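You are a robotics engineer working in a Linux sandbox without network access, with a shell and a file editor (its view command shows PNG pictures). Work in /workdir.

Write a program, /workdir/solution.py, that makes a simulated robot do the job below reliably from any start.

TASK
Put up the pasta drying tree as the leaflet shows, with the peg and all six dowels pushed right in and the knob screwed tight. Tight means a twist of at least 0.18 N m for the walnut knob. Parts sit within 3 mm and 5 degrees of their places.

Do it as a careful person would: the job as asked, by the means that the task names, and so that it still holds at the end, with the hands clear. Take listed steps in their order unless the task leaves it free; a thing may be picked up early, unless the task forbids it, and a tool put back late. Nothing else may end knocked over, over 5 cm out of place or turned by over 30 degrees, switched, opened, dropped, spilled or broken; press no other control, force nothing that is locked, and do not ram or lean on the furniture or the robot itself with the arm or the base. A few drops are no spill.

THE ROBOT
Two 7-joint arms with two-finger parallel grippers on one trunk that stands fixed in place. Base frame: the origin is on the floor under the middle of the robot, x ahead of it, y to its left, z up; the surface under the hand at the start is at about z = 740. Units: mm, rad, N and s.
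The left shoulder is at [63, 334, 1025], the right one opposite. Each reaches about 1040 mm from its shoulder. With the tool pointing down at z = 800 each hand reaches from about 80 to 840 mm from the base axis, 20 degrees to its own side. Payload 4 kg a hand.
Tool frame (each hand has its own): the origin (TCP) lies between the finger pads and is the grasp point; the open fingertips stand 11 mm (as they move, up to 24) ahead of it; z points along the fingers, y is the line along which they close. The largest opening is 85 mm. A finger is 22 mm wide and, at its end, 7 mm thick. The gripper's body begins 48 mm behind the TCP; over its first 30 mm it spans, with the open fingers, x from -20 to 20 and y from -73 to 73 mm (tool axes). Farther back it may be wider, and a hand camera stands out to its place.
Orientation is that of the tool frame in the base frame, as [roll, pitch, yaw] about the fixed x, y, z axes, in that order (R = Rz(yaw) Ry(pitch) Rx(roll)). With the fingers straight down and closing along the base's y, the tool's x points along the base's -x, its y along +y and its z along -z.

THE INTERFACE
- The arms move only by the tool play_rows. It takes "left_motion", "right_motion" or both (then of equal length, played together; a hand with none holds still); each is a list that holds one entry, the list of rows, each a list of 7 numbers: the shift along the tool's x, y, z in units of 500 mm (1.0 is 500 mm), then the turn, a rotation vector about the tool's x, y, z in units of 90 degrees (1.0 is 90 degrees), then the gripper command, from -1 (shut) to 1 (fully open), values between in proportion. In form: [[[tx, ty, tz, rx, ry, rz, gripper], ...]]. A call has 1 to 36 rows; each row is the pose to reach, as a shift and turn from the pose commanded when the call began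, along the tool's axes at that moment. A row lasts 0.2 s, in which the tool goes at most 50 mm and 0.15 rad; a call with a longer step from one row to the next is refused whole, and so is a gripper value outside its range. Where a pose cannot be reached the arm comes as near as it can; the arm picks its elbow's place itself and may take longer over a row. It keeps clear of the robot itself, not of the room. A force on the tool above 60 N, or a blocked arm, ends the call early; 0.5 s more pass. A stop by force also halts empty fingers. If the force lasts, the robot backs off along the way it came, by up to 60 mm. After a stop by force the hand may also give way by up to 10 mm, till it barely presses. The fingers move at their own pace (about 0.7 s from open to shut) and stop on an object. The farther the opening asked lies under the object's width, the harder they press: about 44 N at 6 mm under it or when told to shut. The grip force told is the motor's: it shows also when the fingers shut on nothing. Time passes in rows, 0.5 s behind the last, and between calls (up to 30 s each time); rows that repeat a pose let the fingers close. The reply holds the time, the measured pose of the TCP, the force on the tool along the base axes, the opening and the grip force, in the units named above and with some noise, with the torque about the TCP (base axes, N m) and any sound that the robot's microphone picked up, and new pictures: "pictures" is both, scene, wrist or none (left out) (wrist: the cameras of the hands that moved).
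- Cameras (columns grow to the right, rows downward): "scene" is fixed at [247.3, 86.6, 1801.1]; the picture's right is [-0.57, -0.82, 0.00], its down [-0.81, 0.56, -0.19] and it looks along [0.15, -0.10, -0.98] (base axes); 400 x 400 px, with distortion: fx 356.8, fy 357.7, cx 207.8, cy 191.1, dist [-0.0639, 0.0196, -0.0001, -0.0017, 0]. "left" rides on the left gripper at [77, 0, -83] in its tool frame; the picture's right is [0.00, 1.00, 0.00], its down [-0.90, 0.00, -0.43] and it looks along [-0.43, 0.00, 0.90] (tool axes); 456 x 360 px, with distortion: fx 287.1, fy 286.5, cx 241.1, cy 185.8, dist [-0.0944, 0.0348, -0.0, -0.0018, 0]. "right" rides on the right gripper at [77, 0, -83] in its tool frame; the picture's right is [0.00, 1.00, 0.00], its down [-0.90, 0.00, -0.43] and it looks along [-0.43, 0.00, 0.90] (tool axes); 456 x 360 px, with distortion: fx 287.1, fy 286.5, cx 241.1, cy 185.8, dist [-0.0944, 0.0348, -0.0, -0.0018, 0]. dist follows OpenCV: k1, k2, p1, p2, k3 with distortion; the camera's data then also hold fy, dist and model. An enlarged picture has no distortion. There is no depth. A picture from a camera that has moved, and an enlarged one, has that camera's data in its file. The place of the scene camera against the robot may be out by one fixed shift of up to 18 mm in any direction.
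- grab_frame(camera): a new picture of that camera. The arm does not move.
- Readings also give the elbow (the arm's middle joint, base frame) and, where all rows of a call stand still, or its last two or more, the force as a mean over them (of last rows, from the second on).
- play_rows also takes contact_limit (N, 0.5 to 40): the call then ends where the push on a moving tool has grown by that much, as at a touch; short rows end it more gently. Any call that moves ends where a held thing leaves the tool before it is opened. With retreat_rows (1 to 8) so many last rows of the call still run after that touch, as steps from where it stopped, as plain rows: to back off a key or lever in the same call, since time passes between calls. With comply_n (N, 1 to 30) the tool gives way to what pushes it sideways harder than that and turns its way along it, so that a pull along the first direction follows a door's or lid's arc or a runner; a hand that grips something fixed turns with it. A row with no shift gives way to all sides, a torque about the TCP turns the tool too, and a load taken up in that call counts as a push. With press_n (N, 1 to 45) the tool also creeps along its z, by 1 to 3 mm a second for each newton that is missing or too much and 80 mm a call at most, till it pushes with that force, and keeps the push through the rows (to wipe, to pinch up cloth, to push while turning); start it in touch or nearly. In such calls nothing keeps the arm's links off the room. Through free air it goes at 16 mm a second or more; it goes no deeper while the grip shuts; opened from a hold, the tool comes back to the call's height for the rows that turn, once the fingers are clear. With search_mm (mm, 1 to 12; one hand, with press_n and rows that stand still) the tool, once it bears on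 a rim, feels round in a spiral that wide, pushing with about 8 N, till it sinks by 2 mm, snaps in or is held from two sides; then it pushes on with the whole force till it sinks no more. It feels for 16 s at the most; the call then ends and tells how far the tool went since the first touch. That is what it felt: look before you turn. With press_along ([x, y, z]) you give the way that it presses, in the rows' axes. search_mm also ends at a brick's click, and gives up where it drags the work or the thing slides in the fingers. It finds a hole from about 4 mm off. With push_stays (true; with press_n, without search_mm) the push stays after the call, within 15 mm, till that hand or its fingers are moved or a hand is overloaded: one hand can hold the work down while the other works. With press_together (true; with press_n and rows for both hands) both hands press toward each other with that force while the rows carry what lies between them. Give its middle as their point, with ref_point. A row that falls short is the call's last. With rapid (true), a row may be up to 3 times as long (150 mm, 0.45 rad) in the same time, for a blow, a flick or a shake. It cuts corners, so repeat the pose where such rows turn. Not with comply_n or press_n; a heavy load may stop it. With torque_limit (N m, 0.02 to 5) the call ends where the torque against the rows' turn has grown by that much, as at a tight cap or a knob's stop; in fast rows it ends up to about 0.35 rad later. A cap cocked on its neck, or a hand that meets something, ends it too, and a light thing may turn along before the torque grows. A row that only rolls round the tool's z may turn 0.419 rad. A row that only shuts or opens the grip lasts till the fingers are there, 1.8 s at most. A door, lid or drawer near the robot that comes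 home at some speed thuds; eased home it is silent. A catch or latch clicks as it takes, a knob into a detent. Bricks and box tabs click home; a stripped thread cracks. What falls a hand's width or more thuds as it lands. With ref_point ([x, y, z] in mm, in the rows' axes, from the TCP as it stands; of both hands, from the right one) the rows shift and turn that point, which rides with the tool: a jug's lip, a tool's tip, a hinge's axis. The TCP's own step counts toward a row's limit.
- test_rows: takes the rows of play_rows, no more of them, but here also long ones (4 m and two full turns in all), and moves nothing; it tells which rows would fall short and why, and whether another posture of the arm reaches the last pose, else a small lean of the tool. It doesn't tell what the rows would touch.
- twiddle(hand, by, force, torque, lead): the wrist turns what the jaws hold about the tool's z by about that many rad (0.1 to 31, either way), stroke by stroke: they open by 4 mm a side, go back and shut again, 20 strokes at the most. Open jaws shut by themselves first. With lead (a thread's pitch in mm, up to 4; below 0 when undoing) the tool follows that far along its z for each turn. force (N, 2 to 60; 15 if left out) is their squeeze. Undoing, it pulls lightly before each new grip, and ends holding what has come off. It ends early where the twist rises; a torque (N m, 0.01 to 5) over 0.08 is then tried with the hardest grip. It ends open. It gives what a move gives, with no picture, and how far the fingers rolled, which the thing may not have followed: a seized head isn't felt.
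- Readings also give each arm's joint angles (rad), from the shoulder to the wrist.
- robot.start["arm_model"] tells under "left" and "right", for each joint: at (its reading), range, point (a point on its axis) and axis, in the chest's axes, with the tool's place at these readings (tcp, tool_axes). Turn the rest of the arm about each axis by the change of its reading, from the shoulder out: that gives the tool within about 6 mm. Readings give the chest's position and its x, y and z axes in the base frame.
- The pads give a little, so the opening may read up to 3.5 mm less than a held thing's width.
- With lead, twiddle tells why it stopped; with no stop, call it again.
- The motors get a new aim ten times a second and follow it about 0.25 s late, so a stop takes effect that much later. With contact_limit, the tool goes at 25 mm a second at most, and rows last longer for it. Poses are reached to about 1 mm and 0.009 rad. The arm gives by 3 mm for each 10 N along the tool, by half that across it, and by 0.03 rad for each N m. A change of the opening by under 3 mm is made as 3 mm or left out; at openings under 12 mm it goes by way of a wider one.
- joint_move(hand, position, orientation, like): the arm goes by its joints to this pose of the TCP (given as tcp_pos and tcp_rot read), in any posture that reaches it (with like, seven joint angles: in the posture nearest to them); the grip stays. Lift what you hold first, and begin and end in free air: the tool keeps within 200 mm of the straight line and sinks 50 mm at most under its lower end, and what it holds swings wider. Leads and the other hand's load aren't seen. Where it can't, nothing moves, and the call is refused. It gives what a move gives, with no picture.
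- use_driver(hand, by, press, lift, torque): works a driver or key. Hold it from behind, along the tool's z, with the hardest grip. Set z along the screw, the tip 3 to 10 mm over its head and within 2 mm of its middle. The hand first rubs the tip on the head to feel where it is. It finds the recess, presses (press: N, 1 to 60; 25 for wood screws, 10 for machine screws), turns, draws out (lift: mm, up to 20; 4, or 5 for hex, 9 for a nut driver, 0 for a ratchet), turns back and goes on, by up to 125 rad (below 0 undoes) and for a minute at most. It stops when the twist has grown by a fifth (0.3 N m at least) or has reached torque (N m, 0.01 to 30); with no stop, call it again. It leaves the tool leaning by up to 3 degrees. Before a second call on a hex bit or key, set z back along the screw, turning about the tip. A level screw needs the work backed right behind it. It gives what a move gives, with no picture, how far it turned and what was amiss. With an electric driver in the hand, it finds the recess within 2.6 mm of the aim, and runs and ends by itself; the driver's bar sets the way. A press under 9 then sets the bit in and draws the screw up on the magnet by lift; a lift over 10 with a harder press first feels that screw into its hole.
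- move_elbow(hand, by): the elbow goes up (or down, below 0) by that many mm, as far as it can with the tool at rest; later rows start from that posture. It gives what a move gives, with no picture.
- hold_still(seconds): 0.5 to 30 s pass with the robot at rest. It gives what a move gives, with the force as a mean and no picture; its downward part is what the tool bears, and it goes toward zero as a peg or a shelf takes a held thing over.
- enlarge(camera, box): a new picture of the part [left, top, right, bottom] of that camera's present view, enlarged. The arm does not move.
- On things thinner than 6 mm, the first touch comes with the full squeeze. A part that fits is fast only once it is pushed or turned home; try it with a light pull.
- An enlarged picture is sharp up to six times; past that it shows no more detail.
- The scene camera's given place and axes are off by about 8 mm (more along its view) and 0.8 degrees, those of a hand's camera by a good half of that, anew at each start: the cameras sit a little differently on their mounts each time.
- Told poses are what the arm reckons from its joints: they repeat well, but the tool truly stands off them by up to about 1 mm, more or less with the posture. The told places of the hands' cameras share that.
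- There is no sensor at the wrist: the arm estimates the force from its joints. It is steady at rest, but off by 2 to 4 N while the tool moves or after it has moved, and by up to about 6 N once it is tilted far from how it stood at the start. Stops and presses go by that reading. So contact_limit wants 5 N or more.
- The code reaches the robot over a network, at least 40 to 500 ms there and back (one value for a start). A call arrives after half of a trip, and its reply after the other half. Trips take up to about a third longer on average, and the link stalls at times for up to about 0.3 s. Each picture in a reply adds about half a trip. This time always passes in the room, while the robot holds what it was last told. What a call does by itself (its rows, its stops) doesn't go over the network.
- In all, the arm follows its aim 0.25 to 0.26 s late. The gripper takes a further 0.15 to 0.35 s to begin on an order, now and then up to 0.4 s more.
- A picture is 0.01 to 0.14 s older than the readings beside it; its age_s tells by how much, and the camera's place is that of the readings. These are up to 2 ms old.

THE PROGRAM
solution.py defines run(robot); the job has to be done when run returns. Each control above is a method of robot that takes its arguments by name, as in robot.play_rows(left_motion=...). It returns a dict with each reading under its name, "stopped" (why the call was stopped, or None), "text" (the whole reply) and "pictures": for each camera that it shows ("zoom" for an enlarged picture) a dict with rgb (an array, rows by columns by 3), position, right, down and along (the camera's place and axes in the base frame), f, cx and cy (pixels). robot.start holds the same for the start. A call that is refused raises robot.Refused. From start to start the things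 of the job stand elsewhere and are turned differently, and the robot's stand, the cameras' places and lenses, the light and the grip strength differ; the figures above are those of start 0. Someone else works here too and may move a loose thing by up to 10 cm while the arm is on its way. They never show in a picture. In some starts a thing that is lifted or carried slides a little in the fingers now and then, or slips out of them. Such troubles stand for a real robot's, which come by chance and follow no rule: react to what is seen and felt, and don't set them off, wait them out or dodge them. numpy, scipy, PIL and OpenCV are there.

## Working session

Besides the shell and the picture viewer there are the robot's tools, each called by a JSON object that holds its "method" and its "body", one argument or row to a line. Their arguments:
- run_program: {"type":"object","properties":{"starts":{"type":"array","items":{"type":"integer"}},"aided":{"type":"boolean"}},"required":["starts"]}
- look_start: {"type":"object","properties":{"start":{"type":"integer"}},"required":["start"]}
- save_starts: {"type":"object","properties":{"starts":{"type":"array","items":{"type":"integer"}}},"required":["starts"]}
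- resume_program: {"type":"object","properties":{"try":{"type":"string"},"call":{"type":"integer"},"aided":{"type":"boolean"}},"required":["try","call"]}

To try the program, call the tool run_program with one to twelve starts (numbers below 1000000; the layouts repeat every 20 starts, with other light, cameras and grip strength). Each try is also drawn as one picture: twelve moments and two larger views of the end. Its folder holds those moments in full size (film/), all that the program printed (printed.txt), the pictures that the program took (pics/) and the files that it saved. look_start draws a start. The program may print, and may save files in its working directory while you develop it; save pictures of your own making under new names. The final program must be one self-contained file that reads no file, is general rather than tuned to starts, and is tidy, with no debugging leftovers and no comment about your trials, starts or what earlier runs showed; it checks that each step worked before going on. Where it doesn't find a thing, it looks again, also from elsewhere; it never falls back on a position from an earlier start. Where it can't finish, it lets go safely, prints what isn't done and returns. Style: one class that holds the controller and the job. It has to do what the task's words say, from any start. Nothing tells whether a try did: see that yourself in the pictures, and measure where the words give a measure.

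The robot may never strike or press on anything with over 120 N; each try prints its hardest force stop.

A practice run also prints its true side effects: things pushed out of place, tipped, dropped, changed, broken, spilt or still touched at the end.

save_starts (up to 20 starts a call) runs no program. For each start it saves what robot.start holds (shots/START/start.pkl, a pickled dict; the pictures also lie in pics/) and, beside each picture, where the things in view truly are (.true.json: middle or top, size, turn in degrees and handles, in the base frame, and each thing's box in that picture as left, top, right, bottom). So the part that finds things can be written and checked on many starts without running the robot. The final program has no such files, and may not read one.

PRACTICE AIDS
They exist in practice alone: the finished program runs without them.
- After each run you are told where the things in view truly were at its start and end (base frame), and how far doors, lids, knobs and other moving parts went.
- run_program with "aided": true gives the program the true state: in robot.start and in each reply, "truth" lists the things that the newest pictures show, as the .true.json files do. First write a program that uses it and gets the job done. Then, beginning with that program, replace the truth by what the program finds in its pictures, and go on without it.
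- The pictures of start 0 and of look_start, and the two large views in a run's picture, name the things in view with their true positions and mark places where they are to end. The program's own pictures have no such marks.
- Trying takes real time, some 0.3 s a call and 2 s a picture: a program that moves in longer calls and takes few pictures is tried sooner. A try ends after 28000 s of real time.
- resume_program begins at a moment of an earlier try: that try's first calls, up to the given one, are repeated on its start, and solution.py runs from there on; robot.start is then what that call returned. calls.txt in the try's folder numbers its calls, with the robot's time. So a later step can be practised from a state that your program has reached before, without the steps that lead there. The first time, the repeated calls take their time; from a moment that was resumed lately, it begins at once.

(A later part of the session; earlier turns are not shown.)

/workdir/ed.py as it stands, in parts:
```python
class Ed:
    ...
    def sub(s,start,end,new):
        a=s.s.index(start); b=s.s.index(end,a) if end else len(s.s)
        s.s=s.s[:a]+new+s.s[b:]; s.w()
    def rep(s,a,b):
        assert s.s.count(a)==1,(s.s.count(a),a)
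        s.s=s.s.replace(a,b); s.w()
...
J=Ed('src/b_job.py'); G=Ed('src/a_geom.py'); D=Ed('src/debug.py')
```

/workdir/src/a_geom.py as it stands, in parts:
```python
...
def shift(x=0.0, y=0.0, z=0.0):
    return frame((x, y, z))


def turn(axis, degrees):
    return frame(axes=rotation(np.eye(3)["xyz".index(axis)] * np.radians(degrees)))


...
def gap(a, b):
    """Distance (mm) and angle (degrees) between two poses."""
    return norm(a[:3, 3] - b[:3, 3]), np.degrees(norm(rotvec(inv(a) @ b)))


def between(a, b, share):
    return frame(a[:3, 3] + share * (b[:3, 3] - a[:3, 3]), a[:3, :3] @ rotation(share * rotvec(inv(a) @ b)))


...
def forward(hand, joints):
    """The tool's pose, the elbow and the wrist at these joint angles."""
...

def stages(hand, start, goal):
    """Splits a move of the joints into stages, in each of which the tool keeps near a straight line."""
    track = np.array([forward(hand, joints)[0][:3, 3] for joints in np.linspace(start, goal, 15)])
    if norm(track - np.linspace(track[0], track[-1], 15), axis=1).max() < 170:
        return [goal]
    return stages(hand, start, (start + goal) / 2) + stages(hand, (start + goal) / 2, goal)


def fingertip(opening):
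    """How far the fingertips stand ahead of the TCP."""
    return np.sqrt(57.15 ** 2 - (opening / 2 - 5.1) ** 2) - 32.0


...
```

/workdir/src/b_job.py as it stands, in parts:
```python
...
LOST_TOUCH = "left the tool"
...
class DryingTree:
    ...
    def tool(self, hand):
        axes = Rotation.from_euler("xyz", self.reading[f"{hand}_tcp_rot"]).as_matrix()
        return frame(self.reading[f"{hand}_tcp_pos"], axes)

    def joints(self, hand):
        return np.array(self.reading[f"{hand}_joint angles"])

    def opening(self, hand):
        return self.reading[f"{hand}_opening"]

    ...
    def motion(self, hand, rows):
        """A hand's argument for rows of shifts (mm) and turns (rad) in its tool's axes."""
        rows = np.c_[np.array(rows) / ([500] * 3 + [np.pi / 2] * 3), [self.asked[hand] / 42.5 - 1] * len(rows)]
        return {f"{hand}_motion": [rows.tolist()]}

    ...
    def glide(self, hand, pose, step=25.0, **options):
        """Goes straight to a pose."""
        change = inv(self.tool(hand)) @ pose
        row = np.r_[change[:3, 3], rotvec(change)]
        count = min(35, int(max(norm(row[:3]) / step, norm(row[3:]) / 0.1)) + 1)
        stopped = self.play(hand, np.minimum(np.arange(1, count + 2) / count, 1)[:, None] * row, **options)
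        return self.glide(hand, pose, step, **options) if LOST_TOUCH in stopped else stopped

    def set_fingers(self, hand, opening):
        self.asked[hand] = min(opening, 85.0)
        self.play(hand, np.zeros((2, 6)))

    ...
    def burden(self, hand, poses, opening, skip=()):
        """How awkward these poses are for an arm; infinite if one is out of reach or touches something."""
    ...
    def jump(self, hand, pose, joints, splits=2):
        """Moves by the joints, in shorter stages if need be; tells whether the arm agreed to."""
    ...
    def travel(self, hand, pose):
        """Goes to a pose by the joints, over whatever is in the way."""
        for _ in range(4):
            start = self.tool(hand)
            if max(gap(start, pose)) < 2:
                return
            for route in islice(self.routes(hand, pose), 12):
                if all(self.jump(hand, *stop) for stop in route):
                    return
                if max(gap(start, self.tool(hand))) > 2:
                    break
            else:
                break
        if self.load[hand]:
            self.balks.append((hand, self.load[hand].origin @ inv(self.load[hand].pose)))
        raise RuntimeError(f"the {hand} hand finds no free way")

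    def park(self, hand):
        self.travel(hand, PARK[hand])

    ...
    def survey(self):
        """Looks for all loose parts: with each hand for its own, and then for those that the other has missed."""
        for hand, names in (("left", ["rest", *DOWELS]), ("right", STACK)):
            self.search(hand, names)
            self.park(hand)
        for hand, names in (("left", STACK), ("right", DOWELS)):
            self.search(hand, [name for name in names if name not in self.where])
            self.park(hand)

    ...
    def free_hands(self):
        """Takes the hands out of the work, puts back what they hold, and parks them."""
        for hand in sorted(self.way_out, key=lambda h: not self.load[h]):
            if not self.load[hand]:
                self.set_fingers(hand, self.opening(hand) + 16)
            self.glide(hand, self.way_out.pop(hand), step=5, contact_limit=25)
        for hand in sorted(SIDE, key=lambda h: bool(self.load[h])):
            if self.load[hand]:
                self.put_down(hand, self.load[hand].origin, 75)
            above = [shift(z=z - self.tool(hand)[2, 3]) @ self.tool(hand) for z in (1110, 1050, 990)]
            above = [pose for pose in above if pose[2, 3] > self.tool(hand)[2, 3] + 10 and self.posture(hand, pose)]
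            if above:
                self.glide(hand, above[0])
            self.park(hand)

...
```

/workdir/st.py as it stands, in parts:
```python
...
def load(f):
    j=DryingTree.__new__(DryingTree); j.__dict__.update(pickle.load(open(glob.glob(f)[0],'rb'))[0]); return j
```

```bash
cd /workdir && sed -n 820,1203p src/b_job.py
```

```text
            gone = (self.tool(hand)[:3, 3] - mouth) @ way
            depth = min(self.depth(joint), gone + 10)
            if depth > home - 0.8 or min(depth, gone) < 6:
                break
        if force > 6:
            self.press(joint, 6)
        if depth < least:
            raise RuntimeError(f"the {joint.name} does not go in")
        self.joined(joint)
        self.let_go(hand)

    def joined(self, joint):
        self.load[joint.hand] = None
        self.where[joint.name] = self.hole(joint) @ shift(z=kind(joint.name).depth) @ inv(kind(joint.name).lead)
        self.tree.append(joint.name)

    def squeeze(self, force, shifts):
        """Presses the hands towards each other while each shifts by so much; tells where they then are."""
        motions = {}
        for hand, way in zip(SIDE, shifts):
            row = np.r_[self.tool(hand)[:3, :3].T @ way, 0, 0, 0]
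            motions.update(self.motion(hand, np.outer([0.4, 0.8, 1, 1, 1, 1], row)))
        stopped = self.order("play_rows", **motions, press_n=force, press_together=True, ref_point=[0, 0, 0])
        if stopped and LOST_TOUCH not in stopped:
            raise RuntimeError(f"the hands were stopped: {stopped}")
        return np.array([self.tool(hand)[:3, 3] for hand in SIDE])

    def squeeze_in(self, joint, depth, force, limit):
        """Presses a dowel, now so deep, into the braced head; tells whether it was felt to come home under
        a force greater than any that it has had before. Loaded arms give sideways, which would jam it, so the
        hands are steered back onto their lines; friction keeps the right one at its height."""
        way, home = self.hole(joint)[:3, 2], kind(joint.name).depth
        places = origins = np.array([self.tool(hand)[:3, 3] for hand in SIDE])
        start, mended = (places[0] - places[1]) @ way - depth, np.zeros((2, 3))
        for _ in range(16):
            mend = np.clip((origins - places) @ (np.eye(3) - np.outer(way, way)), -2, 2) * [[1, 1, 1], [1, 1, 0]]
            places, mended = self.squeeze(force, mend), mended + mend
            last, depth = depth, (places[0] - places[1]) @ way - start - 0.04 * (force - 7)
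            joint.force = max(force, joint.force) if depth - last > 0.7 else joint.force
            felt = depth > home - 1 and force > joint.force + 3
            if felt or depth > home + 6 or force == limit and depth - last < 0.5:
                break
            if depth - last < 2.5 or depth > home - 1:
                force = min(force + 4, limit)
        joint.force = max(force, joint.force)
        self.squeeze(1, -mended)
        return felt

    def dowel_depth(self, joint):
        """Measures how deep a dowel sits, from where its outer end and the head are in one picture."""
        view = self.look("left", np.vstack([extent(self.body(name)) for name in (joint.name, "head")]))
        self.refit_tree("head", view, [2.5, 2.5, 0.7, 0.006, 0.006, 0.025], self.middle("head"))
        starts = [self.hole(joint) @ shift(z=depth - 75) for depth in np.arange(20, 4, -1.5)]
        score = self.refit(joint.name, view, [0.15, 0.15, 1.5, 0.025, 0.025, 0.001], self.hole(joint), starts)
        return self.depth(joint) if score > SURE_FIT and self.coloured(joint.name, view) else None

    def dowel_end(self, joint):
        """Measures a dowel from both sides, which shows how far it droops; tells where its outer end is."""
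        above, views = self.tool("left"), []
        for aside in (-45, 45):
            self.glide("left", above @ shift(y=aside))
            views.append(self.look("left", extent(self.body(joint.name))))
        if not self.refit(joint.name, views[1], [0.7, 0.7, 3, 0.04, 0.04, 0.001], self.hole(joint), earlier=views[:1]):
            raise RuntimeError(f"the {joint.name} is not where it was")
        return moved(self.where[joint.name], [0, 0, -75])

    def push_by_end(self, joint):
        """Pushes a dowel that sits in its hole further in, with the edge of the shut fingers against its end.
        They lean, since the wrist is too weak for a hard push across the hand."""
        end, hole = self.dowel_end(joint), self.hole(joint)
        way, sag = hole[:3, 2], hole[2, 3] - end[2]
        touches = {tilt: prod(end + 0.7 * UP, bearing(-way), -tilt, 0) for tilt in (35, 45, 25, 12)}
        back = frame(-15 * way)
        touch = touches[min(touches, key=lambda t: self.burden("left", [back @ touches[t]], 0, self.tree)
                            + abs(t - 37) / 6)]
        self.set_fingers("left", 0)
        self.travel("left", back @ touch)
        self.way_out["left"] = back @ touch
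        if self.glide("left", frame(11 * way) @ touch, step=2, contact_limit=6):
            span = gap(self.tool("left"), self.tool("right"))[0]
            if norm(np.subtract(*self.squeeze(7, [sag * UP, 0 * UP]))) > span - 4:
                joint.felt = self.squeeze_in(joint, self.depth(joint), 21, HARD_PUSH)
        self.glide("left", back @ self.tool("left"))
        del self.way_out["left"]

    # ------------------------------------------------------------ the steps

    def set_foot(self):
        """Sets the foot where both hands can work on it, with its cross hole towards the right hand.
        Loose parts that lie in the way are laid aside first."""
        here = self.where["foot"]
        spots = np.vstack([here[:2, 3], TREE_SPOT + np.mgrid[-45:106:15, -90:91:15].reshape(2, -1).T])
        clear = {name: cdist(spots, moved(pose, kind(name).skin)[:, :2]).min(1) - 80
                 for name, pose in self.where.items() if name != "foot"}
        behind = self.backdrop.query(np.c_[spots, np.full(len(spots), TABLE + 229)])[0]
        away = norm(spots - TREE_SPOT, axis=1)
        cost = np.maximum(away - 50, 0) + 0.2 * norm(spots - here[:2, 3], axis=1) + 3 * np.maximum(210 - behind, 0)
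        for name, room in clear.items():
            cost += np.clip(90 - 2 * room, 0, 60 if name in STACK else 500) + 30 * (room < 15)
        if "rest" in self.where:
            cost += np.maximum(300 - norm(spots - self.middle("rest")[:2], axis=1), 0)
        best = (cost - 15 * (np.arange(len(spots)) == 0)).argmin()
        ends = [shift(*spots[best], TABLE) @ turn("z", PEG_HEADING) @ half for half in HALVES]
        for name in STACK:
            if name in clear and clear[name][best] < 15:
                self.relay("right", name, kind(name).grips, [moved(ends[0], kind("foot").skin * [1.3, 1.3, 1])])
        if not any(gap(here, end)[0] < 20 and gap(here, end)[1] < 15 for end in ends):
            self.carry("right", "foot", ends, kind("foot").grips)

    def fit_post(self):
        self.lay_ready("right", "post")
        self.push_in(self.bring("right", "post", 10), (6, 12, 18), 38.5)

    def hold_post(self, side):
        """Grips the post low down with the left hand, from about this side."""
        holds = [grip(frame(self.middle("foot") + 79 * UP), side + a, -70, 22, 13).pose for a in (-30, 30)]
        hold = min(holds, key=lambda p: self.burden("left", [p, p @ shift(z=-60)], 40, self.tree))
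        self.set_fingers("left", 46)
        self.travel("left", hold @ shift(z=-60))
        hold = inv(self.where["foot"]) @ hold
        view = self.look("left", extent(self.body("foot")))
        self.refit_tree("foot", view, [2, 2, 0.7, 0.004, 0.004, 0.04], self.middle("foot"))
        self.hold_tree("left", self.where["foot"] @ hold, 22)

    def peg_depth(self, joint):
        """Measures from the side how deep the peg sits."""
        hole = self.hole(joint)
        poses = [self.viewpoint("right", hole[:3, 3], bearing(hole[:3, 2]) + side, tilt, 240)
                 for side in (-90, -65, -45, 65, 90) for tilt in (5, 20)]
        self.travel("right", min(poses, key=lambda pose: self.burden("right", [pose], self.opening("right"))))
        view = self.look("right", moved(hole, list(product((-35, 35), (-35, 35), (-45, 50)))))
        self.refit_tree("foot", view, [2, 2, 0.7, 0.004, 0.004, 0.03], hole[:3, 3])
        starts = [hole @ shift(z=-out) for out in range(0, 30, 5)]
        if not self.refit("peg", view, [0.3, 0.3, 2.5, 0.02, 0.02, 0.02], hole, starts):
            raise RuntimeError("the peg is not to be seen in the foot")
        return self.depth(joint)

    def nudge_peg(self, joint):
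        """Pushes the peg by its end with the shut fingers, harder each time."""
        way = self.hole(joint)[:3, 2]
        touch = prod(moved(self.where["peg"], [0, 0, -22]), bearing(way), 30, 0)
        joint.force, clear = min(joint.force + 12, 36), frame(20 * UP - 20 * way) @ touch
        self.set_fingers("right", 0)
        self.travel("right", clear)
        self.way_out["right"] = clear
        self.glide("right", frame(-8 * way) @ touch)
        self.glide("right", frame((60 - self.depth(joint)) * way) @ touch, step=2, contact_limit=joint.force)
        self.glide("right", self.way_out.pop("right"))
        self.set_fingers("right", 50)

    def fit_peg(self):
        """Pushes the peg in with the right hand while the left holds the post."""
        if not self.pending:
            self.lay_ready("right", "peg")
        joint = self.pending or self.bring("right", "peg", 8)
        self.hold_post(bearing(self.hole(joint)[:3, 2]))
        if self.pending:
            self.nudge_peg(joint)
        else:
            self.push_in(joint, (11, 16, 22), 12)
        self.pending = joint
        self.let_go("left")
        self.park("left")
        if self.peg_depth(joint) < kind("peg").depth - 1.2:
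            raise RuntimeError("the peg is not right in")
        self.pending = None

    def fit_head(self):
        self.lay_ready("right", "head")
        self.push_in(self.bring("right", "head", 20, 38), (6, 12, 18), 24)

    def fit_knob(self):
        """Sets the knob on the stud and screws it down till the twist has risen well past the one asked."""
        if self.pending:
            self.hold_from_above("knob", kind("knob").grips[0])
        else:
            self.lay_ready("right", "knob")
            joint = self.bring("right", "knob", 10, 20)
            self.line_up(joint)
            self.glide("right", self.inserted(joint, 12), step=2, contact_limit=6)
            if self.depth(joint) < 2:
                raise RuntimeError("the knob does not go on the stud")
            self.press(joint, 2)
            self.joined(joint)
            self.pending = joint
        for _ in range(5):
            if "torque asked" in self.order("twiddle", hand="right", by=12, force=15, torque=KNOB_TWIST, lead=1.0):
                break
        else:
            raise RuntimeError("the knob does not come tight")
        self.let_go("right")
        view = self.look("right", extent(self.body("knob") + self.body("head")))
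        self.refit_tree("head", view, [2, 2, 0.7, 0.006, 0.006, 0.06], self.middle("head"))
        if not self.refit("knob", view, [0.5, 0.5, 2, 0.01, 0.01, 0.001], frame(self.middle("knob"))):
            raise RuntimeError("the knob is not to be seen on the head")
        if self.depth(self.pending) < kind("knob").depth - 2.5:
            raise RuntimeError("the knob has stuck before it is down")
        self.pending = None

    def hold_from_above(self, name, hold, heading=180):
        """Has a look at the head, and grips it or the knob with the right hand, from near this heading."""
        pose = min((sixth @ hold.pose for sixth in SIXTHS),
                   key=lambda pose: abs(wrapped(bearing(-(self.where[name] @ pose)[:3, 0]) - heading)))
        self.view_head(shift(z=45) @ self.where[name] @ pose)
        self.hold_tree("right", self.where[name] @ pose, hold.width)

    def view_head(self, pose):
        if self.asked["right"] < 75:
            self.set_fingers("right", 85)
        self.travel("right", pose)
        view = self.look("right", extent(self.body("head")))
        self.refit_tree("head", view, [3, 3, 0.7, 0.004, 0.004, 0.06], self.middle("head"))

    def turn_tree(self, face, side=DOWEL_SIDE):
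        """Turns the tree by its head till a hole looks towards a side.
        The turn goes a little too far and back, which centres the post in its socket."""
        for _ in range(5):
            if abs(self.askew(face, side)) < 8:
                return
            self.hold_from_above("head", ABOVE_DOWELS, 180 - np.clip(self.askew(face, side), -70, 70) / 2)
            before, width = self.tool("right"), self.opening("right")
            roll = -np.radians(np.clip(self.askew(face, side), -70, 70))
            beyond = roll + 0.045 * np.sign(roll)
            rolls = [*np.linspace(0, beyond, int(abs(roll) / 0.1) + 2)[1:], beyond, beyond, roll, roll]
            self.play("right", np.outer(rolls, [0, 0, 0, 0, 0, 1]))
            if abs(self.opening("right") - width) > 2:
                raise RuntimeError("the head has slipped in the fingers")
            self.move_tree(self.tool("right") @ inv(before))
            self.let_go("right")
        raise RuntimeError("the tree does not turn")

    def brace(self, face):
        """Sets the right hand's fingertips behind the head, on either side of the opposite hole."""
        def behind(distance):
            far = self.where["head"] @ face @ shift(z=58 + distance)
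            return prod(far[:3, 3], bearing(far[:3, 2]), -45, 15)

        self.view_head(shift(z=55) @ behind(4))
        self.set_fingers("right", 15)
        self.way_out["right"] = behind(4) @ shift(z=-60)
        self.glide("right", shift(z=28) @ behind(4))
        self.glide("right", behind(0.7), step=3, contact_limit=6)
        if gap(self.tool("right"), behind(0.7))[0] > 3:
            raise RuntimeError("the right hand does not come down behind the head")

    def movable(self, name):
        return any(self.grip_options(hand, name, self.where[name], kind(name).spare) for hand in SIDE)

    def next_dowel(self):
        """Of the loose dowels that can be gripped, one that the tree will overhang, or else the uppermost."""
        def rank(name):
            distance = norm((self.middle(name) - self.middle("foot"))[:2])
            return distance > 200, distance - 30 * self.middle(name)[2]

        loose = [name for name in DOWELS if name not in self.tree]
        known = sorted((name for name in loose if name in self.where), key=rank)
        ready = (name for name in known if self.lies_ready("left", name, kind(name).grips)
                 or not rank(name)[0] and self.movable(name))
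        return next(ready, None) or next(filter(self.movable, known), (known or loose)[0])

    def clear_dowel(self, name, face):
        """Makes sure that a dowel lies ready. If it is out of reach under the tree, the empty hole is turned
        over it meanwhile."""
        if name in self.where and not self.movable(name):
            self.turn_tree(face, bearing(self.middle(name) - self.middle("foot")))
            self.park("right")
            self.relay("left", name, kind(name).grips, [self.middle("foot") + 170 * np.array(
                [turn("z", angle)[:3, 0] for angle in range(0, 360, 20)])])
            self.turn_tree(face)
        self.lay_ready("left", name)

    def start_dowel(self, name):
        """Takes a dowel and pushes it in as hard as the grip allows."""
        joint = self.bring("left", name, 8)
        self.line_up(joint)
        self.glide("left", self.inserted(joint, 20), step=2, contact_limit=6)
        self.squeeze(7, np.zeros((2, 3)))
        if self.depth(joint) < 4.5:
            self.press(joint, 8, search_mm=5)
        depth = self.depth(joint)
        if depth < 4.5:
            raise RuntimeError(f"the {joint.name} does not go into its hole")
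        self.joined(joint)
        self.pending = joint
        joint.felt = self.squeeze_in(joint, depth, 14, 0.6 * self.reading["left_gripper_force"])
        self.let_go("left")

    def finish_dowel(self):
        """Pushes the last dowel by its end till it is seen to be home."""
        joint, pushes, misses = self.pending, 0, 0
        while True:
            viewpoint = self.hole(joint) @ shift(z=-60) @ kind("dowel").grips[0].pose @ shift(z=-50 - 50 * misses)
            if gap(self.tool("left"), viewpoint)[0] > 25:
                self.travel("left", viewpoint)
            depth = self.dowel_depth(joint)
            if depth is None and misses:
                self.tree.remove(joint.name)
                self.pending = None
                raise RuntimeError(f"the {joint.name} is not to be seen in the head")
            if depth is None:
                misses += 1
            elif depth > kind("dowel").depth - (1.4 if joint.force == HARD_PUSH else 0.8 if joint.felt else 0.2):
                self.pending = None
                return self.glide("left", frame(40 * UP - 90 * self.hole(joint)[:3, 2]) @ self.tool("left"))
            elif pushes == 3:
                raise RuntimeError(f"the {joint.name} does not go right in")
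            else:
                self.push_by_end(joint)
                self.set_fingers("left", 26)
                pushes += 1

    def fit_dowel(self):
        """Pushes a dowel in with the left hand while the right backs the head."""
        face = self.face()
        self.turn_tree(face)
        if self.pending:
            self.brace(face)
        else:
            name = self.next_dowel()
            self.clear_dowel(name, face)
            self.brace(face)
            self.start_dowel(name)
        self.finish_dowel()
        self.let_go("right")

    def fit_foot(self):
        self.calibrate("right")
        self.set_foot()
        self.park("right")
        self.calibrate("left")
        self.search("left", ["rest", *DOWELS])
        self.park("left")
        if abs(wrapped(bearing(self.where["foot"][:3, 0]) - PEG_HEADING, 180)) > 25:
            raise RuntimeError("the foot's cross hole does not look towards the right hand")
        self.tree.append("foot")

    def remaining(self):
        unfinished = [self.pending.name] if self.pending else []
        return unfinished + [name for name in STACK + DOWELS if name not in self.tree]

    def take_stock(self):
        """Frees the hands and looks for everything anew."""
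        self.free_hands()
        if len(self.tree) > 1:
            self.find_tree()
        else:
            self.tree = []
        self.survey()

    def next_step(self):
        getattr(self, "fit_" + family(self.remaining()[0]))()

    def lower_loads(self):
        """Lowers what the hands still hold till it touches, and lets go."""
        for hand in SIDE:
            if self.load[hand]:
                self.glide(hand, shift(z=TABLE - self.tool(hand)[2, 3]) @ self.tool(hand), step=5, contact_limit=6)
                self.let_go(hand)

    def succeeds(self, step):
        try:
            step()
        except Exception as mishap:
            print(f"Mishap: {mishap}.")
            return False
        return True

    def work(self):
        """Does one step after another, and takes stock before the first and after each mishap."""
        mishaps, in_a_row = 0, 0
        while self.remaining() and mishaps < 15 and in_a_row < 5:
            informed = self.where and not in_a_row or self.succeeds(self.take_stock)
            if informed and self.succeeds(self.next_step):
                in_a_row = 0
            else:
                self.upset.update(map(family, self.remaining()[:1]))
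                mishaps, in_a_row = mishaps + 1, in_a_row + 1
        if not any(self.succeeds(self.free_hands) for _ in range(3)):
            self.succeeds(self.lower_loads)
        print(f"Not done: {', '.join(self.remaining())}." if self.remaining() else "The tree is up.")


def run(robot):
    DryingTree(robot).work()
```

```bash
cd /workdir && cat src/debug.py build.py ed.py dry.py dryall.sh rg.sh t35.py t36.py t38.py st.py
```

```text
# ---- development only
import pickle, traceback, time as _time
np.set_printoptions(precision=2, suppress=True, linewidth=200)
_D = Record(calls=0, depth=0, looks=0, views=[])
PEG_CHECK = False
LIMIT = [1500, 9]
_D.mishaps = []
_print = print
def print(*a, **k):
    if a and str(a[0]).startswith('Mishap'): _D.mishaps.append(a[0]); a = (a[0], '#%d' % _D.calls)
    _print(*a, **k, flush=True)
def _short(x):
    if isinstance(x, np.ndarray) and x.shape == (4, 4): return str(x[:3, 3].round(1))
    if isinstance(x, (list, np.ndarray, Record)): return '..'
    return str(x)
def _wrap(name):
    f = getattr(DryingTree, name)
    def g(self, *a, **k):
        print('  ' * _D.depth + '> %s(%s) #%d' % (name, ', '.join(map(_short, a)), _D.calls)); _D.depth += 1
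        try: return f(self, *a, **k)
        except RuntimeError as e:
            print('  ' * _D.depth + '!! ' + str(e)); raise
        finally: _D.depth -= 1
    setattr(DryingTree, name, g)
for _n in 'study survey calibrate set_foot pick put_down search bring carry line_up push_in hold_tree let_go travel free_hands find_tree relay turn_tree brace start_dowel finish_dowel take_stock squeeze_in push_by_end dowel_end peg_depth nudge_peg hold_post'.split() + [n for n in dir(DryingTree) if n.startswith('fit_')]:
    if hasattr(DryingTree, _n): _wrap(_n)
_order = DryingTree.order
def _o(self, control, **a):
    h = a.get('hand') or ('left' if 'left_motion' in a else 'right' if 'right_motion' in a else None)
    if _D.calls > LIMIT[0] or len(_D.mishaps) > LIMIT[1]: raise KeyboardInterrupt('dev limit')
    _D.calls += 1
    try: return _order(self, control, **a)
    except self.robot.Refused as e:
        _D.calls -= 1; print('!! refused', e); raise
    finally:
        r = self.reading
        if h and (control != 'joint_move' or r['stopped'] or abs(self.joints(h) - a['like']).max() > 0.2):
            opt = {k: np.round(np.array(v, float), 2).tolist() for k, v in a.items() if not k.endswith('motion') and k not in ('press_along', 'position', 'orientation', 'hand')}
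            if 'like' in a: opt['got'] = self.joints(h).round(2).tolist()
            extra = [x.replace('the force on the tool changed by as much as was asked; the commanded pose now lies on the row\'s line, as far along as the tool got', 'TOUCH') for x in r['text'].split('\n') if x and not x.startswith(('left', 'right', 'chest', 't:'))]
            print('  ' * _D.depth + '#%d %s %s %s F%s T%s op %.1f/%.0f' % (_D.calls, h[0], control[:4], r[h + '_tcp_pos'], r[h + '_wrist_force'], r[h + '_wrist_torque'], r[h + '_opening'], r[h + '_gripper_force']), opt or '', *extra)
DryingTree.order = _o
_look = DryingTree.look
def _l(self, hand, points=None):
    v = _look(self, hand, points); _D.calls += 1; v.n = _D.calls; v.canvas = cv2.resize(v.smooth[..., ::-1].clip(0, 255).astype(np.uint8), None, fx=2, fy=2, interpolation=cv2.INTER_CUBIC)
    return v
DryingTree.look = _l
def _draw(self, name, v, ok, others=()):
    for u in seen_edges(v, self.body(name), others)[1]:
        cv2.circle(v.canvas, tuple(((u * 2 + .5) * 16).astype(int)), 18, (0, 255, 0) if ok else (0, 0, 255), -1, cv2.LINE_AA, 4)
    cv2.imwrite('o%03d.jpg' % v.n, v.canvas)
_fit = fit
def fit(*a, **k):
    r = _fit(*a, **k); _D.scores.append((r.support, r.score)); return r
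_D.scores = []
_refit = DryingTree.refit
def _r(self, name, view, *a, **k):
    _D.scores = []; old = self.where[name]; ok = _refit(self, name, view, *a, **k); new = self.where[name]
    ref = kind(name).lead if name not in self.tree else frame(kind(name).middle)
    d = (new @ ref)[:3, 3] - (old @ ref)[:3, 3]
    print('  ' * _D.depth + 'fit #%d %s %s score %.2f at %s moved %s rot %s' % (view.n, name, bool(ok), max(_D.scores)[1], self.middle(name).round(1), d.round(1), np.degrees(rotvec(new @ inv(old))).round(1)))
    _draw(self, name, view, ok, self.surroundings(name, view)); return ok
DryingTree.refit = _r
_mf = DryingTree.measure_foot
def _m(self, view, *a):
    _D.scores = []; ok = _mf(self, view, *a); print('  ' * _D.depth + 'foot #%d' % view.n, ok, round(max(_D.scores[1:])[1], 2), self.where['foot'][:3, 3], round(bearing(self.where['foot'][:3, 0]), 1)); _draw(self, 'foot', view, ok); return ok
DryingTree.measure_foot = _m
_st = DryingTree.settle
def _t(self, name, views, blob):
    r = _st(self, name, views, blob); print('  ' * _D.depth + 'settled #%d %s score %.2f at %s axis %s' % (views[0].n, name, r.score, moved(r.pose, kind(name).middle).round(1), r.pose[:3, 2]))
    old = self.where[name]; self.where[name] = r.pose
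    for v in views: _draw(self, name, v, r.score > GOOD_FIT)
    self.where[name] = old; return r
DryingTree.settle = _t
_np = DryingTree.note_parts
def _p(self, view, names):
    s = _np(self, view, names); print('  ' * _D.depth + 'seen #%d' % view.n, {n: self.middle(n).round().tolist() for n in sorted(s)}); return s
DryingTree.note_parts = _p
_cal = DryingTree.calibrate
def _c(self, hand):
    old = self.mount[hand]; _cal(self, hand); e = inv(old) @ self.mount[hand]
    print('  mount', e[:3, 3], np.degrees(rotvec(e)), 'foot', self.where['foot'][:3, 3], round(bearing(self.where['foot'][:3, 0]), 1))
DryingTree.calibrate = _c
_depth = DryingTree.depth
def _d(self, joint):
    d = _depth(self, joint)
    if (_D.calls, d) != getattr(_D, 'last', None): print('  ' * _D.depth + 'depth %s %.1f' % (joint.name, d))
    _D.last = _D.calls, d; return d
DryingTree.depth = _d
_sq = DryingTree.squeeze
def _s(self, force, shifts):
    r = _sq(self, force, shifts); print('  ' * _D.depth + 'squeeze %.0f span %.1f L %s R %s FL %s FR %s' % (force, norm((self.tool('right') - self.tool('left'))[:2, 3]), r[0], r[1], self.force('left'), self.force('right'))); return r
DryingTree.squeeze = _s
_succ = DryingTree.succeeds
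def _su(self, step):
    def traced():
        try: step()
        except Exception as e:
            if not isinstance(e, RuntimeError): print('Error', repr(e), [(x.name, x.lineno) for x in traceback.extract_tb(e.__traceback__) if x.name != 'g'][-5:])
            raise
    return _succ(self, traced)
DryingTree.succeeds = _su
def _save(self, tag):
    pickle.dump(({k: v for k, v in self.__dict__.items() if k not in ('robot', 'surveys')}, _D.calls), open('state_%03d_%s.pkl' % (_D.calls, tag), 'wb'))
def _stepwrap(name):
    f = getattr(DryingTree, name)
    def g(self, *a, **k):
        _save(self, name); return f(self, *a, **k)
    setattr(DryingTree, name, g)
for _n in dir(DryingTree):
    if _n.startswith(('fit_', 'set_foot')): _stepwrap(_n)
def run(robot):
    import sys, io, contextlib
    if 'STATE' in globals():
        job = DryingTree.__new__(DryingTree); d, _D.calls = pickle.loads(STATE); job.__dict__.update(d); job.robot = robot
        job.backdrop = job.backdrop if isinstance(job.backdrop, cKDTree) else cKDTree(job.backdrop); job.way_out = getattr(job, 'way_out', {}); job.pending = getattr(job, 'pending', None); job.doubts = getattr(job, 'doubts', {}); job.upset = getattr(job, 'upset', set()); job.balks = getattr(job, 'balks', [])
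    else: job = DryingTree(robot)
    with open('log.txt', 'w') as f, contextlib.redirect_stdout(f):
        try: experiment(job) if 'experiment' in globals() else job.work()
        except (Exception, KeyboardInterrupt) as e: print('Error', repr(e), [(x.name, x.lineno) for x in traceback.extract_tb(e.__traceback__) if x.name != 'g'][-5:])
        _save(job, 'end')
        if PEG_CHECK and 'peg' in job.tree:
            try:
                m = min((h @ shift(-15.5, 0, 47) @ ACROSS for h in HALVES), key=lambda m: gap(job.where['foot'] @ m, job.where['peg'])[1])
                print('Error? no: final peg depth %.1f' % job.peg_depth(Record(name='peg', host='foot', mouth=m))); job.park('right')
            except Exception as e: print('Error in peg check', repr(e))
    L = open('log.txt').read().split('\n')
    print('calls', _D.calls, 't', job.reading['t'], 'tree', job.tree); print('\n'.join(list(dict.fromkeys(x.strip() for x in L if 'Mishap' in x or 'Error' in x or 'Not done' in x))[:8]))
import sys,glob,base64
parts=['src/a_geom.py','src/b_job.py']
if 'final' not in sys.argv: parts.append('src/debug.py')
parts+= [a for a in sys.argv[1:] if a.endswith('.py')]
src='\n\n'.join(open(p).read() for p in parts)
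for a in sys.argv[1:]:
    if a.endswith('.pkl'): src+='\nimport base64\nSTATE=base64.b64decode(%r)\n'%base64.b64encode(open(a,'rb').read())
open('solution.py','w').write(src)
exec(compile(src,'solution.py','exec'),{'__name__':'x'})
print('built',parts)
class Ed:
    def __init__(s,f): s.f=f; s.s=open(f).read()
    def sub(s,start,end,new):
        a=s.s.index(start); b=s.s.index(end,a) if end else len(s.s)
        s.s=s.s[:a]+new+s.s[b:]; s.w()
    def rep(s,a,b):
        assert s.s.count(a)==1,(s.s.count(a),a)
        s.s=s.s.replace(a,b); s.w()
    def w(s): open(s.f,'w').write(s.s)
J=Ed('src/b_job.py'); G=Ed('src/a_geom.py'); D=Ed('src/debug.py')
"""kinematic dry run on true layouts"""
from st import *
import json,re,io,contextlib
def layout(s):
    T={}
    for f in glob.glob(f'shots/{s}/pics/*true.json'):
        for t in json.load(open(f))['things']: T[(t['name'],tuple(t['centre']))]=t
    return list(T.values())
class Fake:
    class Refused(Exception): pass
    def __init__(r,s):
        r.start=pickle.load(open(f'shots/{s}/start.pkl','rb')); r.r={k:v for k,v in r.start.items() if k!='pictures'}; r.width={'left':0,'right':0}; r.notes=[]; r.n=0; r.cost=0
    def put(r,h,T,q):
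        r.r=dict(r.r); r.r[h+'_tcp_pos']=T[:3,3].tolist(); r.r[h+'_tcp_rot']=Rotation.from_matrix(T[:3,:3]).as_euler('xyz').tolist(); r.r[h+'_joint angles']=list(q); r.r['stopped']=None; r.r[h+'_gripper_force']=39
    def joint_move(r,hand,position,orientation,like):
        r.n+=1; r.put(hand,frame(position,Rotation.from_euler('xyz',orientation).as_matrix()),like); return r.r
    def play_rows(r,**a):
        r.n+=1
        for h in SIDE:
            if h+'_motion' in a:
                row=np.array(a[h+'_motion'][0][-1]); T=r.job.tool(h)@twist(row[:6]*([500]*3+[np.pi/2]*3)); q=r.job.joints(h)
                opts=[j for sw in range(-15,80,5) for j,e in inverse(h,T,sw) if (abs(j)<JOINT_RANGE).all()]
                if not opts: r.notes.append(f'{h} unreachable {T[:3,3].round()}')
                else:
                    q2=min(opts,key=lambda j:norm(j-q))
                    if abs(q2-q).max()>1.3: r.notes.append(f'{h} jump {abs(q2-q).max():.1f} at {T[:3,3].round()}')
                    q=q2
                r.put(h,T,q); r.r[h+'_opening']=max((row[6]+1)*42.5,r.width[h] if row[6]==-1 else 0)
        return r.r
    def twiddle(r,**a): r.r=dict(r.r,stopped='torque asked',right_opening=38); return r.r
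class Dry(DryingTree):
    def look(s,hand,points=None): s.robot.n+=2; return Record(hand=hand,tool=s.tool(hand))
    def refit(s,*a,**k): return 1
    def study(s,*a): return set()
    def measure(s,*a): return True
    def coloured(s,*a): return True
    def find_tree(s): pass
    def search(s,hand,names,near=None):
        for k,v in enumerate(s.tour(hand,near) if names else []):
            if k: break
        for n in names:
            if n not in s.tree and n not in s.where: s.where[n]=s.truth[n]
    def calibrate(s,hand):
        n=0
        for heading, tilts in ((10, (15, 0)), (-70, (15, 0)), (-160, (-40, -25)), (-240, (5, -15, -30))):
            poses = [s.viewpoint(hand, s.middle("foot"), -heading * SIDE[hand], t, 240) for t in tilts]
            poses = [pose for pose in poses if s.burden(hand, [pose,shift(z=-15) @ pose], 85) < 2.5]
            if poses: s.travel(hand,poses[0]); n+=1
        if n<4: s.robot.notes.append(f'{hand} {n} views')
    def take(s,hand,name,hold):
        s.robot.width[hand]=hold.width; ok=super().take(hand,name,hold)
        if hold.toll: s.robot.notes.append(f'{name} toll')
        return ok
    def relay(s,hand,name,*a): s.robot.notes.append('relay '+name); super().relay(hand,name,*a)
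    def hold_tree(s,hand,pose,width): s.robot.width[hand]=width; super().hold_tree(hand,pose,width)
    def push_by_end(s,j): s.robot.width['left']=0; super().push_by_end(j)
    def squeeze(s,*a): return np.array([s.tool(h)[:3,3] for h in SIDE])
    def squeeze_in(s,*a): return True
    def dowel_depth(s,j):
        j.n=getattr(j,'n',0)+1; return 10 if j.n==1 and len(s.tree) in (6,11) else 19
    def routes(s,hand,pose):
        for r in super().routes(hand,pose):
            s.last=r; yield r
    def travel(s,hand,pose):
        q=s.joints(hand); s.last=None; sl=None
        r=next(s.routes(hand,pose),None)
        if r is not None:
            sl=s.slack(hand,[q]+[j for _,j in r])
            gr=s.room(hand,[s.arm_balls(hand,r[-1][1],s.opening(hand))])[0]
            if gr<4: s.robot.notes.append(f'{hand} goal room {gr:.0f} in {sys._getframe(1).f_code.co_name}')
            if sl<0: s.robot.notes.append(f'{hand} slack {sl:.0f} to {pose[:3,3].round()} ({len(s.tree)})')
        super().travel(hand,pose)
def make(s,flip,cls=Dry):
    r=Fake(s); j=cls(r); r.job=j; j.truth={}; k=0; rng=np.random.default_rng(s); leaf=None
    for t in layout(s):
        n=t['name'].split()[-1]; at=shift(*t['centre'][:2],TABLE); y=t['yaw']
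        if n=='foot': j.truth[n]=at@turn('z',y+90)
        if n in('head','knob'): j.truth[n]=at@turn('z',y+30)
        if n=='post': j.truth[n]=at@turn('z',y+180*(flip&1))@PARTS['post'].lies[0]
        if n=='peg': j.truth[n]=at@turn('z',y+90+180*(flip>>1))@PARTS['peg'].lies[0]
        if n=='rest':
            j.truth[n]=at@turn('z',y+90)
            for k in range(6): j.truth[f'dowel {k+1}']=j.truth[n]@shift(0,34*k-85,16)@PARTS['dowel'].lies[0]
        if n=='leaflet': leaf=at@turn('z',y+90)
    leaf=shift(850,0,TABLE) if leaf is None else leaf
    edge=moved(leaf,[(-96,y,0) for y in range(-210,211,12)])
    j.backdrop=cKDTree([(x+.45*h,y,TABLE+h) for x,y,_ in edge for h in range(0,290,12)])
    return j
if __name__=='__main__':
    for a in sys.argv[2:]:
        t=time.time(); j=make(int(a),int(sys.argv[1])); o=io.StringIO()
        with contextlib.redirect_stdout(o): j.work()
        print(a,'%.0fs'%(time.time()-t),j.robot.n,j.where['foot'][:2,3].round(),' | '.join(dict.fromkeys(o.getvalue().strip().split('\n'))),list(dict.fromkeys(j.robot.notes)),flush=True)
export OMP_NUM_THREADS=1 OPENBLAS_NUM_THREADS=1
python3 dry.py $1 $(seq $2 2 $3) > d_a.txt 2>&1 &
python3 dry.py $1 $(seq $(($2+1)) 2 $3) > d_b.txt 2>&1; wait; cat d_a.txt d_b.txt | sort -n | sed 's/The tree is up./OK/; s/, dowel [0-9]//g' | cut -c1-260
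#!/bin/bash
# rg.sh run from to [all]: log between calls
awk -v a=$2 -v b=$3 '{ if (match($0, /#[0-9]+/)) n=substr($0,RSTART+1,RLENGTH-1)+0; if (n>=a && n<=b) print }' runs/$1/log.txt | if [ -z "$4" ]; then grep -v "^ *#[0-9]* [lr] play\|> travel\|> let_go"; else cat; fi | sed 's/^ *//; s/stopped in row [0-9]* ([a-z]* hand): //' | uniq | cut -c1-${W:-150}
from st import *
j=load('runs/039_start35/state_201*')
hand='right'
hold=kind('peg').grips[0]
j.where['peg']=load('runs/039_start35/state_256*').where['peg']
T=shift(z=30)@j.where['peg']@hold.pose
p=j.posture(hand,T); print('start',T[:3,3],p.joints)
def put(j,h,T,q,op):
    j.reading=dict(j.reading); j.reading[h+'_tcp_pos']=T[:3,3]; j.reading[h+'_tcp_rot']=Rotation.from_matrix(T[:3,:3]).as_euler('xyz'); j.reading[h+'_joint angles']=q; j.reading[h+'_opening']=op
put(j,hand,T,np.array([-0.59, 0.84, -1.17, 2.17, 1.35, 0.42, 2.65])*0+p.joints,16)
j.load[hand]=Record(name='peg',pose=inv(hold.pose),width=16,origin=j.where['peg'])
host,m=j.mouths('peg'); joint=Record(hand=hand,name='peg',host=host,mouth=m[0])
G=j.inserted(joint,-23); print('goal',G[:3,3],j.posture(hand,G).joints, 'tree',j.where['foot'][:3,3])
for k,r in enumerate(islice(j.routes(hand,G),4)):
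    print('route',k,'slack',j.slack(hand,[p.joints]+[q for _,q in r]))
    for P,q in r: print('   ',P[:3,3],q)
    if k==0:
        a,b=r[-2][1] if len(r)>1 else p.joints,r[-1][1]
        for q in np.linspace(a,b,11): print('      ',forward(hand,q)[0][:3,3],q,j.room(hand,[j.arm_balls(hand,q,16)]))
for q in ([0.12, 0.51, -0.78, 2.28, 1.39, 0.81, 0.79],[-0.19, 0.7, -0.56, 1.79, 0.05, 0.94, -1.24]):
    q=np.array(q); F=forward(hand,q); print('stop',F[0][:3,3],F[0][:3,2],F[0][:3,0],F[1],F[2],j.room(hand,[j.arm_balls(hand,q,16)]))
print('-----')
q0=wrapped(p.joints*[1,1,1,1,1,-1,1]+[0,0,0,0,np.pi,0,np.pi],2*np.pi); print(q0)
q0=min((q for sw in range(-15,80,5) for q,e in inverse(hand,T,sw)),key=lambda q:norm(q-[-0.59, 0.84, -1.17, 2.17, 1.35, 0.42, 2.65]));print(q0)
put(j,hand,T,q0,16)
for k,r in enumerate(islice(j.routes(hand,G),6)):
    print('route',k,'slack',j.slack(hand,[q0]+[q for _,q in r]))
    for P,q in r: print('   ',P[:3,3],q)
    if len(r)==3 and k<4:
        a,b=r[0][1],r[1][1]
        for q in np.linspace(a,b,11): F=forward(hand,q); print('      ',F[0][:3,3],F[0][:3,2],q,j.room(hand,[j.arm_balls(hand,q,16)]))
print('=====')
like=np.array([-0.39, 0.69, -0.7, 1.9, -0.07, 0.89, -1.12]); got=np.array([0.12, 0.51, -0.78, 2.28, 1.39, 0.81, 0.79])
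for f in (0,.2,.3,.4,.45,.5,.55):
    q=like+(got-like)/(1-f); F=forward(hand,q)[0]; print(f,q,F[:3,3],F[:3,2],F[:3,0])
print('start',T[:3,2],T[:3,0],'goal',G[:3,2],G[:3,0])
from st import *
import re
for f in sorted(glob.glob('runs/0[23]*/log.txt')):
    L=open(f,errors='ignore').read().split('\n'); last={}
    for k,l in enumerate(L):
        m=re.search(r'#(\d+) ([lr]) (play|join) (\[.*?\])',l)
        if not m: continue
        h={'l':'left','r':'right'}[m[2]]
        if m[3]=='join' and ('op 0.0' in l or 'left the tool' in l or 'passed its limit' in l) and "'like'" in l and h in last:
            like=np.array(eval(re.search(r"'like': (\[.*?\])",l)[1])); got=np.array(eval(re.search(r"'got': (\[.*?\])",l)[1]))
            n,P=last[h]
            fs=np.linspace(0,.97,300); d=[norm(forward(h,like+(got-like)/(1-x))[0][:3,3]-P) for x in fs]; x=fs[np.argmin(d)]
            q=like+(got-like)/(1-x); S=forward(h,q)[0]; A=forward(h,got)[0]; G=forward(h,like)[0]
            u=(G[:3,3]-P); s=np.clip((A[:3,3]-P)@u/(u@u),0,1)
            print(f[5:-8],'#'+m[1],'prev #%s'%n,'f %.2f miss %.0f'%(x,min(d)),'| line share %.2f off %.0f'%(s,norm(P+s*u-A[:3,3])),'z axes',S[:3,2],A[:3,2],G[:3,2],'dq',abs(like-q).max().round(1))
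        last[h]=m[1],np.array(eval(m[4]))
from st import *
import re,collections
c=collections.Counter()
for f in sorted(glob.glob('runs/0[23]*/log.txt')):
    L=open(f,errors='ignore').read().split('\n')
    for k,l in enumerate(L):
        if 'found no way' in l and k+1<len(L):
            m=re.search(r'([lr]) join .* op ([\d.]+)/(\d+)',L[k+1])
            if m:
                c[(m[1],int(m[3])>10,round(float(m[2])))]+=1
                if int(m[3])<=10: print(f[5:-8],re.sub(r'F\[.*op','op',L[k+1].strip())[:190])
            else: c['?']+=1
print(c)
import pickle,time,sys,glob
exec(open('src/a_geom.py').read()); exec(open('src/b_job.py').read())
np.set_printoptions(precision=2,suppress=True,linewidth=200)
def load(f):
    j=DryingTree.__new__(DryingTree); j.__dict__.update(pickle.load(open(glob.glob(f)[0],'rb'))[0]); return j
```

```bash
cd /workdir && cp -r src src_bak_039 && python3 - <<'EOF'
from ed import *
G.sub('def stages(', 'def fingertip(', '''def stages(hand, start, goal, swing=180):
    """Splits a move of the joints into stages, in each of which the tool keeps near a straight line and within
    swing degrees of an even turn."""
    track = [forward(hand, joints)[0] for joints in np.linspace(start, goal, 15)]
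    off = np.max([gap(pose, between(track[0], track[-1], k / 14)) for k, pose in enumerate(track)], 0)
    if off[0] < 170 and off[1] <= swing:
        return [goal]
    return stages(hand, start, (start + goal) / 2, swing) + stages(hand, (start + goal) / 2, goal, swing)


''')
J.rep('''        rows = np.c_[np.array(rows) / ([500] * 3 + [np.pi / 2] * 3), [self.asked[hand] / 42.5 - 1] * len(rows)]
''','''        command = min(self.asked[hand] / 42.5 - 1, 1)
        rows = np.c_[np.array(rows) / ([500] * 3 + [np.pi / 2] * 3), [command] * len(rows)]
''')
J.rep("self.asked[hand] = min(opening, 85.0)","self.asked[hand] = opening")
J.rep('''        if stopped and LOST_TOUCH not in stopped:
            raise RuntimeError(f"the {hand} hand was stopped on its way: {stopped}")
        return not stopped
''','''        if stopped and LOST_TOUCH not in stopped:
            self.rise(hand)
            raise RuntimeError(f"the {hand} hand was stopped on its way: {stopped}")
        return not stopped

    def advance(self, hand, pose, joints):
        """Goes on to a route's next stop. A loaded arm keeps its tool level of its own accord, and so keeps to
        the planned path only in short stages."""
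        halts = stages(hand, self.joints(hand), joints, 5)[:-1] if self.load[hand] else []
        return all(self.jump(hand, forward(hand, halt)[0], halt) for halt in halts) and self.jump(hand, pose, joints)
''')
J.rep("if all(self.jump(hand, *stop) for stop in route):","if all(self.advance(hand, *stop) for stop in route):")
J.rep('''    def park(self, hand):
''','''    def rise(self, hand):
        """Goes straight up as far as it can, unless the tree overhangs the hand."""
        here, lower = self.tool(hand), set(self.where) - set(self.tree[3:])
        for lift in np.array([1110, 1050, 990]) - here[2, 3]:
            way = [shift(z=z) @ here for z in np.linspace(lift, 0, 12, endpoint=False)]
            if lift > 10 and self.burden(hand, way, self.opening(hand), lower) < np.inf:
                self.glide(hand, way[0])
                break

    def park(self, hand):
''')
J.sub("            above = [shift(z=z - self.tool(hand)[2, 3])","            self.park(hand)\n\n    # ------------------------------------------------------------ joining","            self.rise(hand)\n")
EOF
grep -n "asked" src/b_job.py; sed -n '/def free_hands/,/def mouths/p' src/b_job.py; (timeout 570 bash dryall.sh 1 0 9)
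```

```text
43:        self.asked = {hand: 85.0 for hand in SIDE}
93:        command = min(self.asked[hand] / 42.5 - 1, 1)
109:        self.asked[hand] = opening
590:        self.asked[hand], self.way_out[hand] = hold.opening, shift(z=45) @ goal
1006:        """Sets the knob on the stud and screws it down till the twist has risen well past the one asked."""
1020:            if "torque asked" in self.order("twiddle", hand="right", by=12, force=15, torque=KNOB_TWIST, lead=1.0):
1041:        if self.asked["right"] < 75:
    def free_hands(self):
        """Takes the hands out of the work, puts back what they hold, and parks them."""
        for hand in sorted(self.way_out, key=lambda h: not self.load[h]):
            if not self.load[hand]:
                self.set_fingers(hand, self.opening(hand) + 16)
            self.glide(hand, self.way_out.pop(hand), step=5, contact_limit=25)
        for hand in sorted(SIDE, key=lambda h: bool(self.load[h])):
            if self.load[hand]:
                self.put_down(hand, self.load[hand].origin, 75)
            self.rise(hand)
            self.park(hand)

    # ------------------------------------------------------------ joining

    def mouths(self, name):
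0 69s 433 [521. -22.] OK []
1 68s 441 [450.  19.] OK []
2 16s 406 [380. -53.] OK ['post toll']
3 121s 451 [425. -25.] OK ['right slack -4 to [432. -39. 941.] (1)']
4 62s 438 [515.   5.] OK []
5 56s 427 [517.  -3.] OK ['post toll']
6 44s 463 [485. -55.] OK ['relay head', 'relay peg']
7 91s 452 [507.  45.] OK ['left jump 2.7 at [ 429.  334. 1110.]']
8 77s 455 [461. -31.] OK ['left jump 2.2 at [ 458.  292. 1110.]', 'relay peg']
9 57s 442 [485.  35.] OK ['relay peg']
```

```bash
cd /workdir && cat dry_034.txt | cut -c1-200; (timeout 560 bash dryall.sh 1 10 19)
```

```text
0 69s 412 [521. -22.] OK []
1 69s 413 [450.  19.] OK []
2 18s 381 [380. -53.] OK ['post toll']
3 397s 424 [425. -25.] OK ['right slack -4 to [432. -39. 941.] (1)']
4 293s 412 [515.   5.] OK []
5 141s 406 [517.  -3.] OK ['post toll']
6 113s 439 [485. -55.] OK ['relay head', 'relay peg']
7 148s 420 [507.  45.] OK ['left jump 2.7 at [ 429.  334. 1110.]']
8 174s 427 [461. -31.] OK ['left jump 2.2 at [ 458.  292. 1110.]', 'relay peg']
9 68s 420 [485.  35.] OK ['relay peg']
10 78s 406 [515. -25.] OK []
11 112s 400 [500. -39.] OK ['post toll']
12 59s 412 [414. -72.] OK ['post toll']
13 48s 408 [440.  80.] OK []
14 69s 405 [498.  34.] OK ['post toll', 'relay knob', 'knob toll']
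15 92s 421 [425. -10.] OK []
16 64s 394 [336.  45.] OK []
17 52s 413 [515. -25.] OK []
18 91s 407 [485.  35.] OK ['left slack -24 to [ 290.  420. 1130.] (0)']
19 84s 423 [499. -37.] OK ['post toll', 'relay peg']
10 57s 430 [515. -25.] OK []
11 94s 428 [500. -39.] OK ['post toll']
12 41s 437 [414. -72.] OK ['post toll']
13 40s 433 [440.  80.] OK []
14 61s 428 [498.  34.] OK ['post toll', 'relay knob', 'knob toll']
15 78s 455 [425. -10.] OK []
16 50s 425 [336.  45.] OK []
17 46s 441 [515. -25.] OK []
18 74s 433 [485.  35.] OK []
19 85s 447 [499. -37.] OK ['post toll', 'relay peg']
```

```bash
cd /workdir && python3 build.py && cat sc.py | head -40
```

```text
built ['src/a_geom.py', 'src/b_job.py', 'src/debug.py']
import re,sys,glob,collections,numpy as np
S=collections.defaultdict(list)
for f in sorted(glob.glob(sys.argv[1]+'/log.txt')):
    stack=[]; best={}
    for l in open(f):
        d=(len(l)-len(l.lstrip()))//2; t=l.strip(); stack=stack[:d]
        m=re.match(r'> (\w+)\(',t)
        if m: stack.append(m.group(1))
        m=re.match(r'fit #(\d+) (\w+).* (True|False) score ([\d.]+)',t)
        if m:
            k=(stack[-1] if stack else '',m.group(2),m.group(1)); best[k]=max(best.get(k,0),float(m.group(4)))
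    for (c,n,call),s in best.items(): S[c,n].append((s,f.split('/')[1][9:]+'#'+call))
for k,v in sorted(S.items()):
    v.sort(); a=np.array([x[0] for x in v]); print(k,len(a),'med %.2f'%np.median(a),' '.join('%.2f(%s)'%x for x in v[:5]))
```

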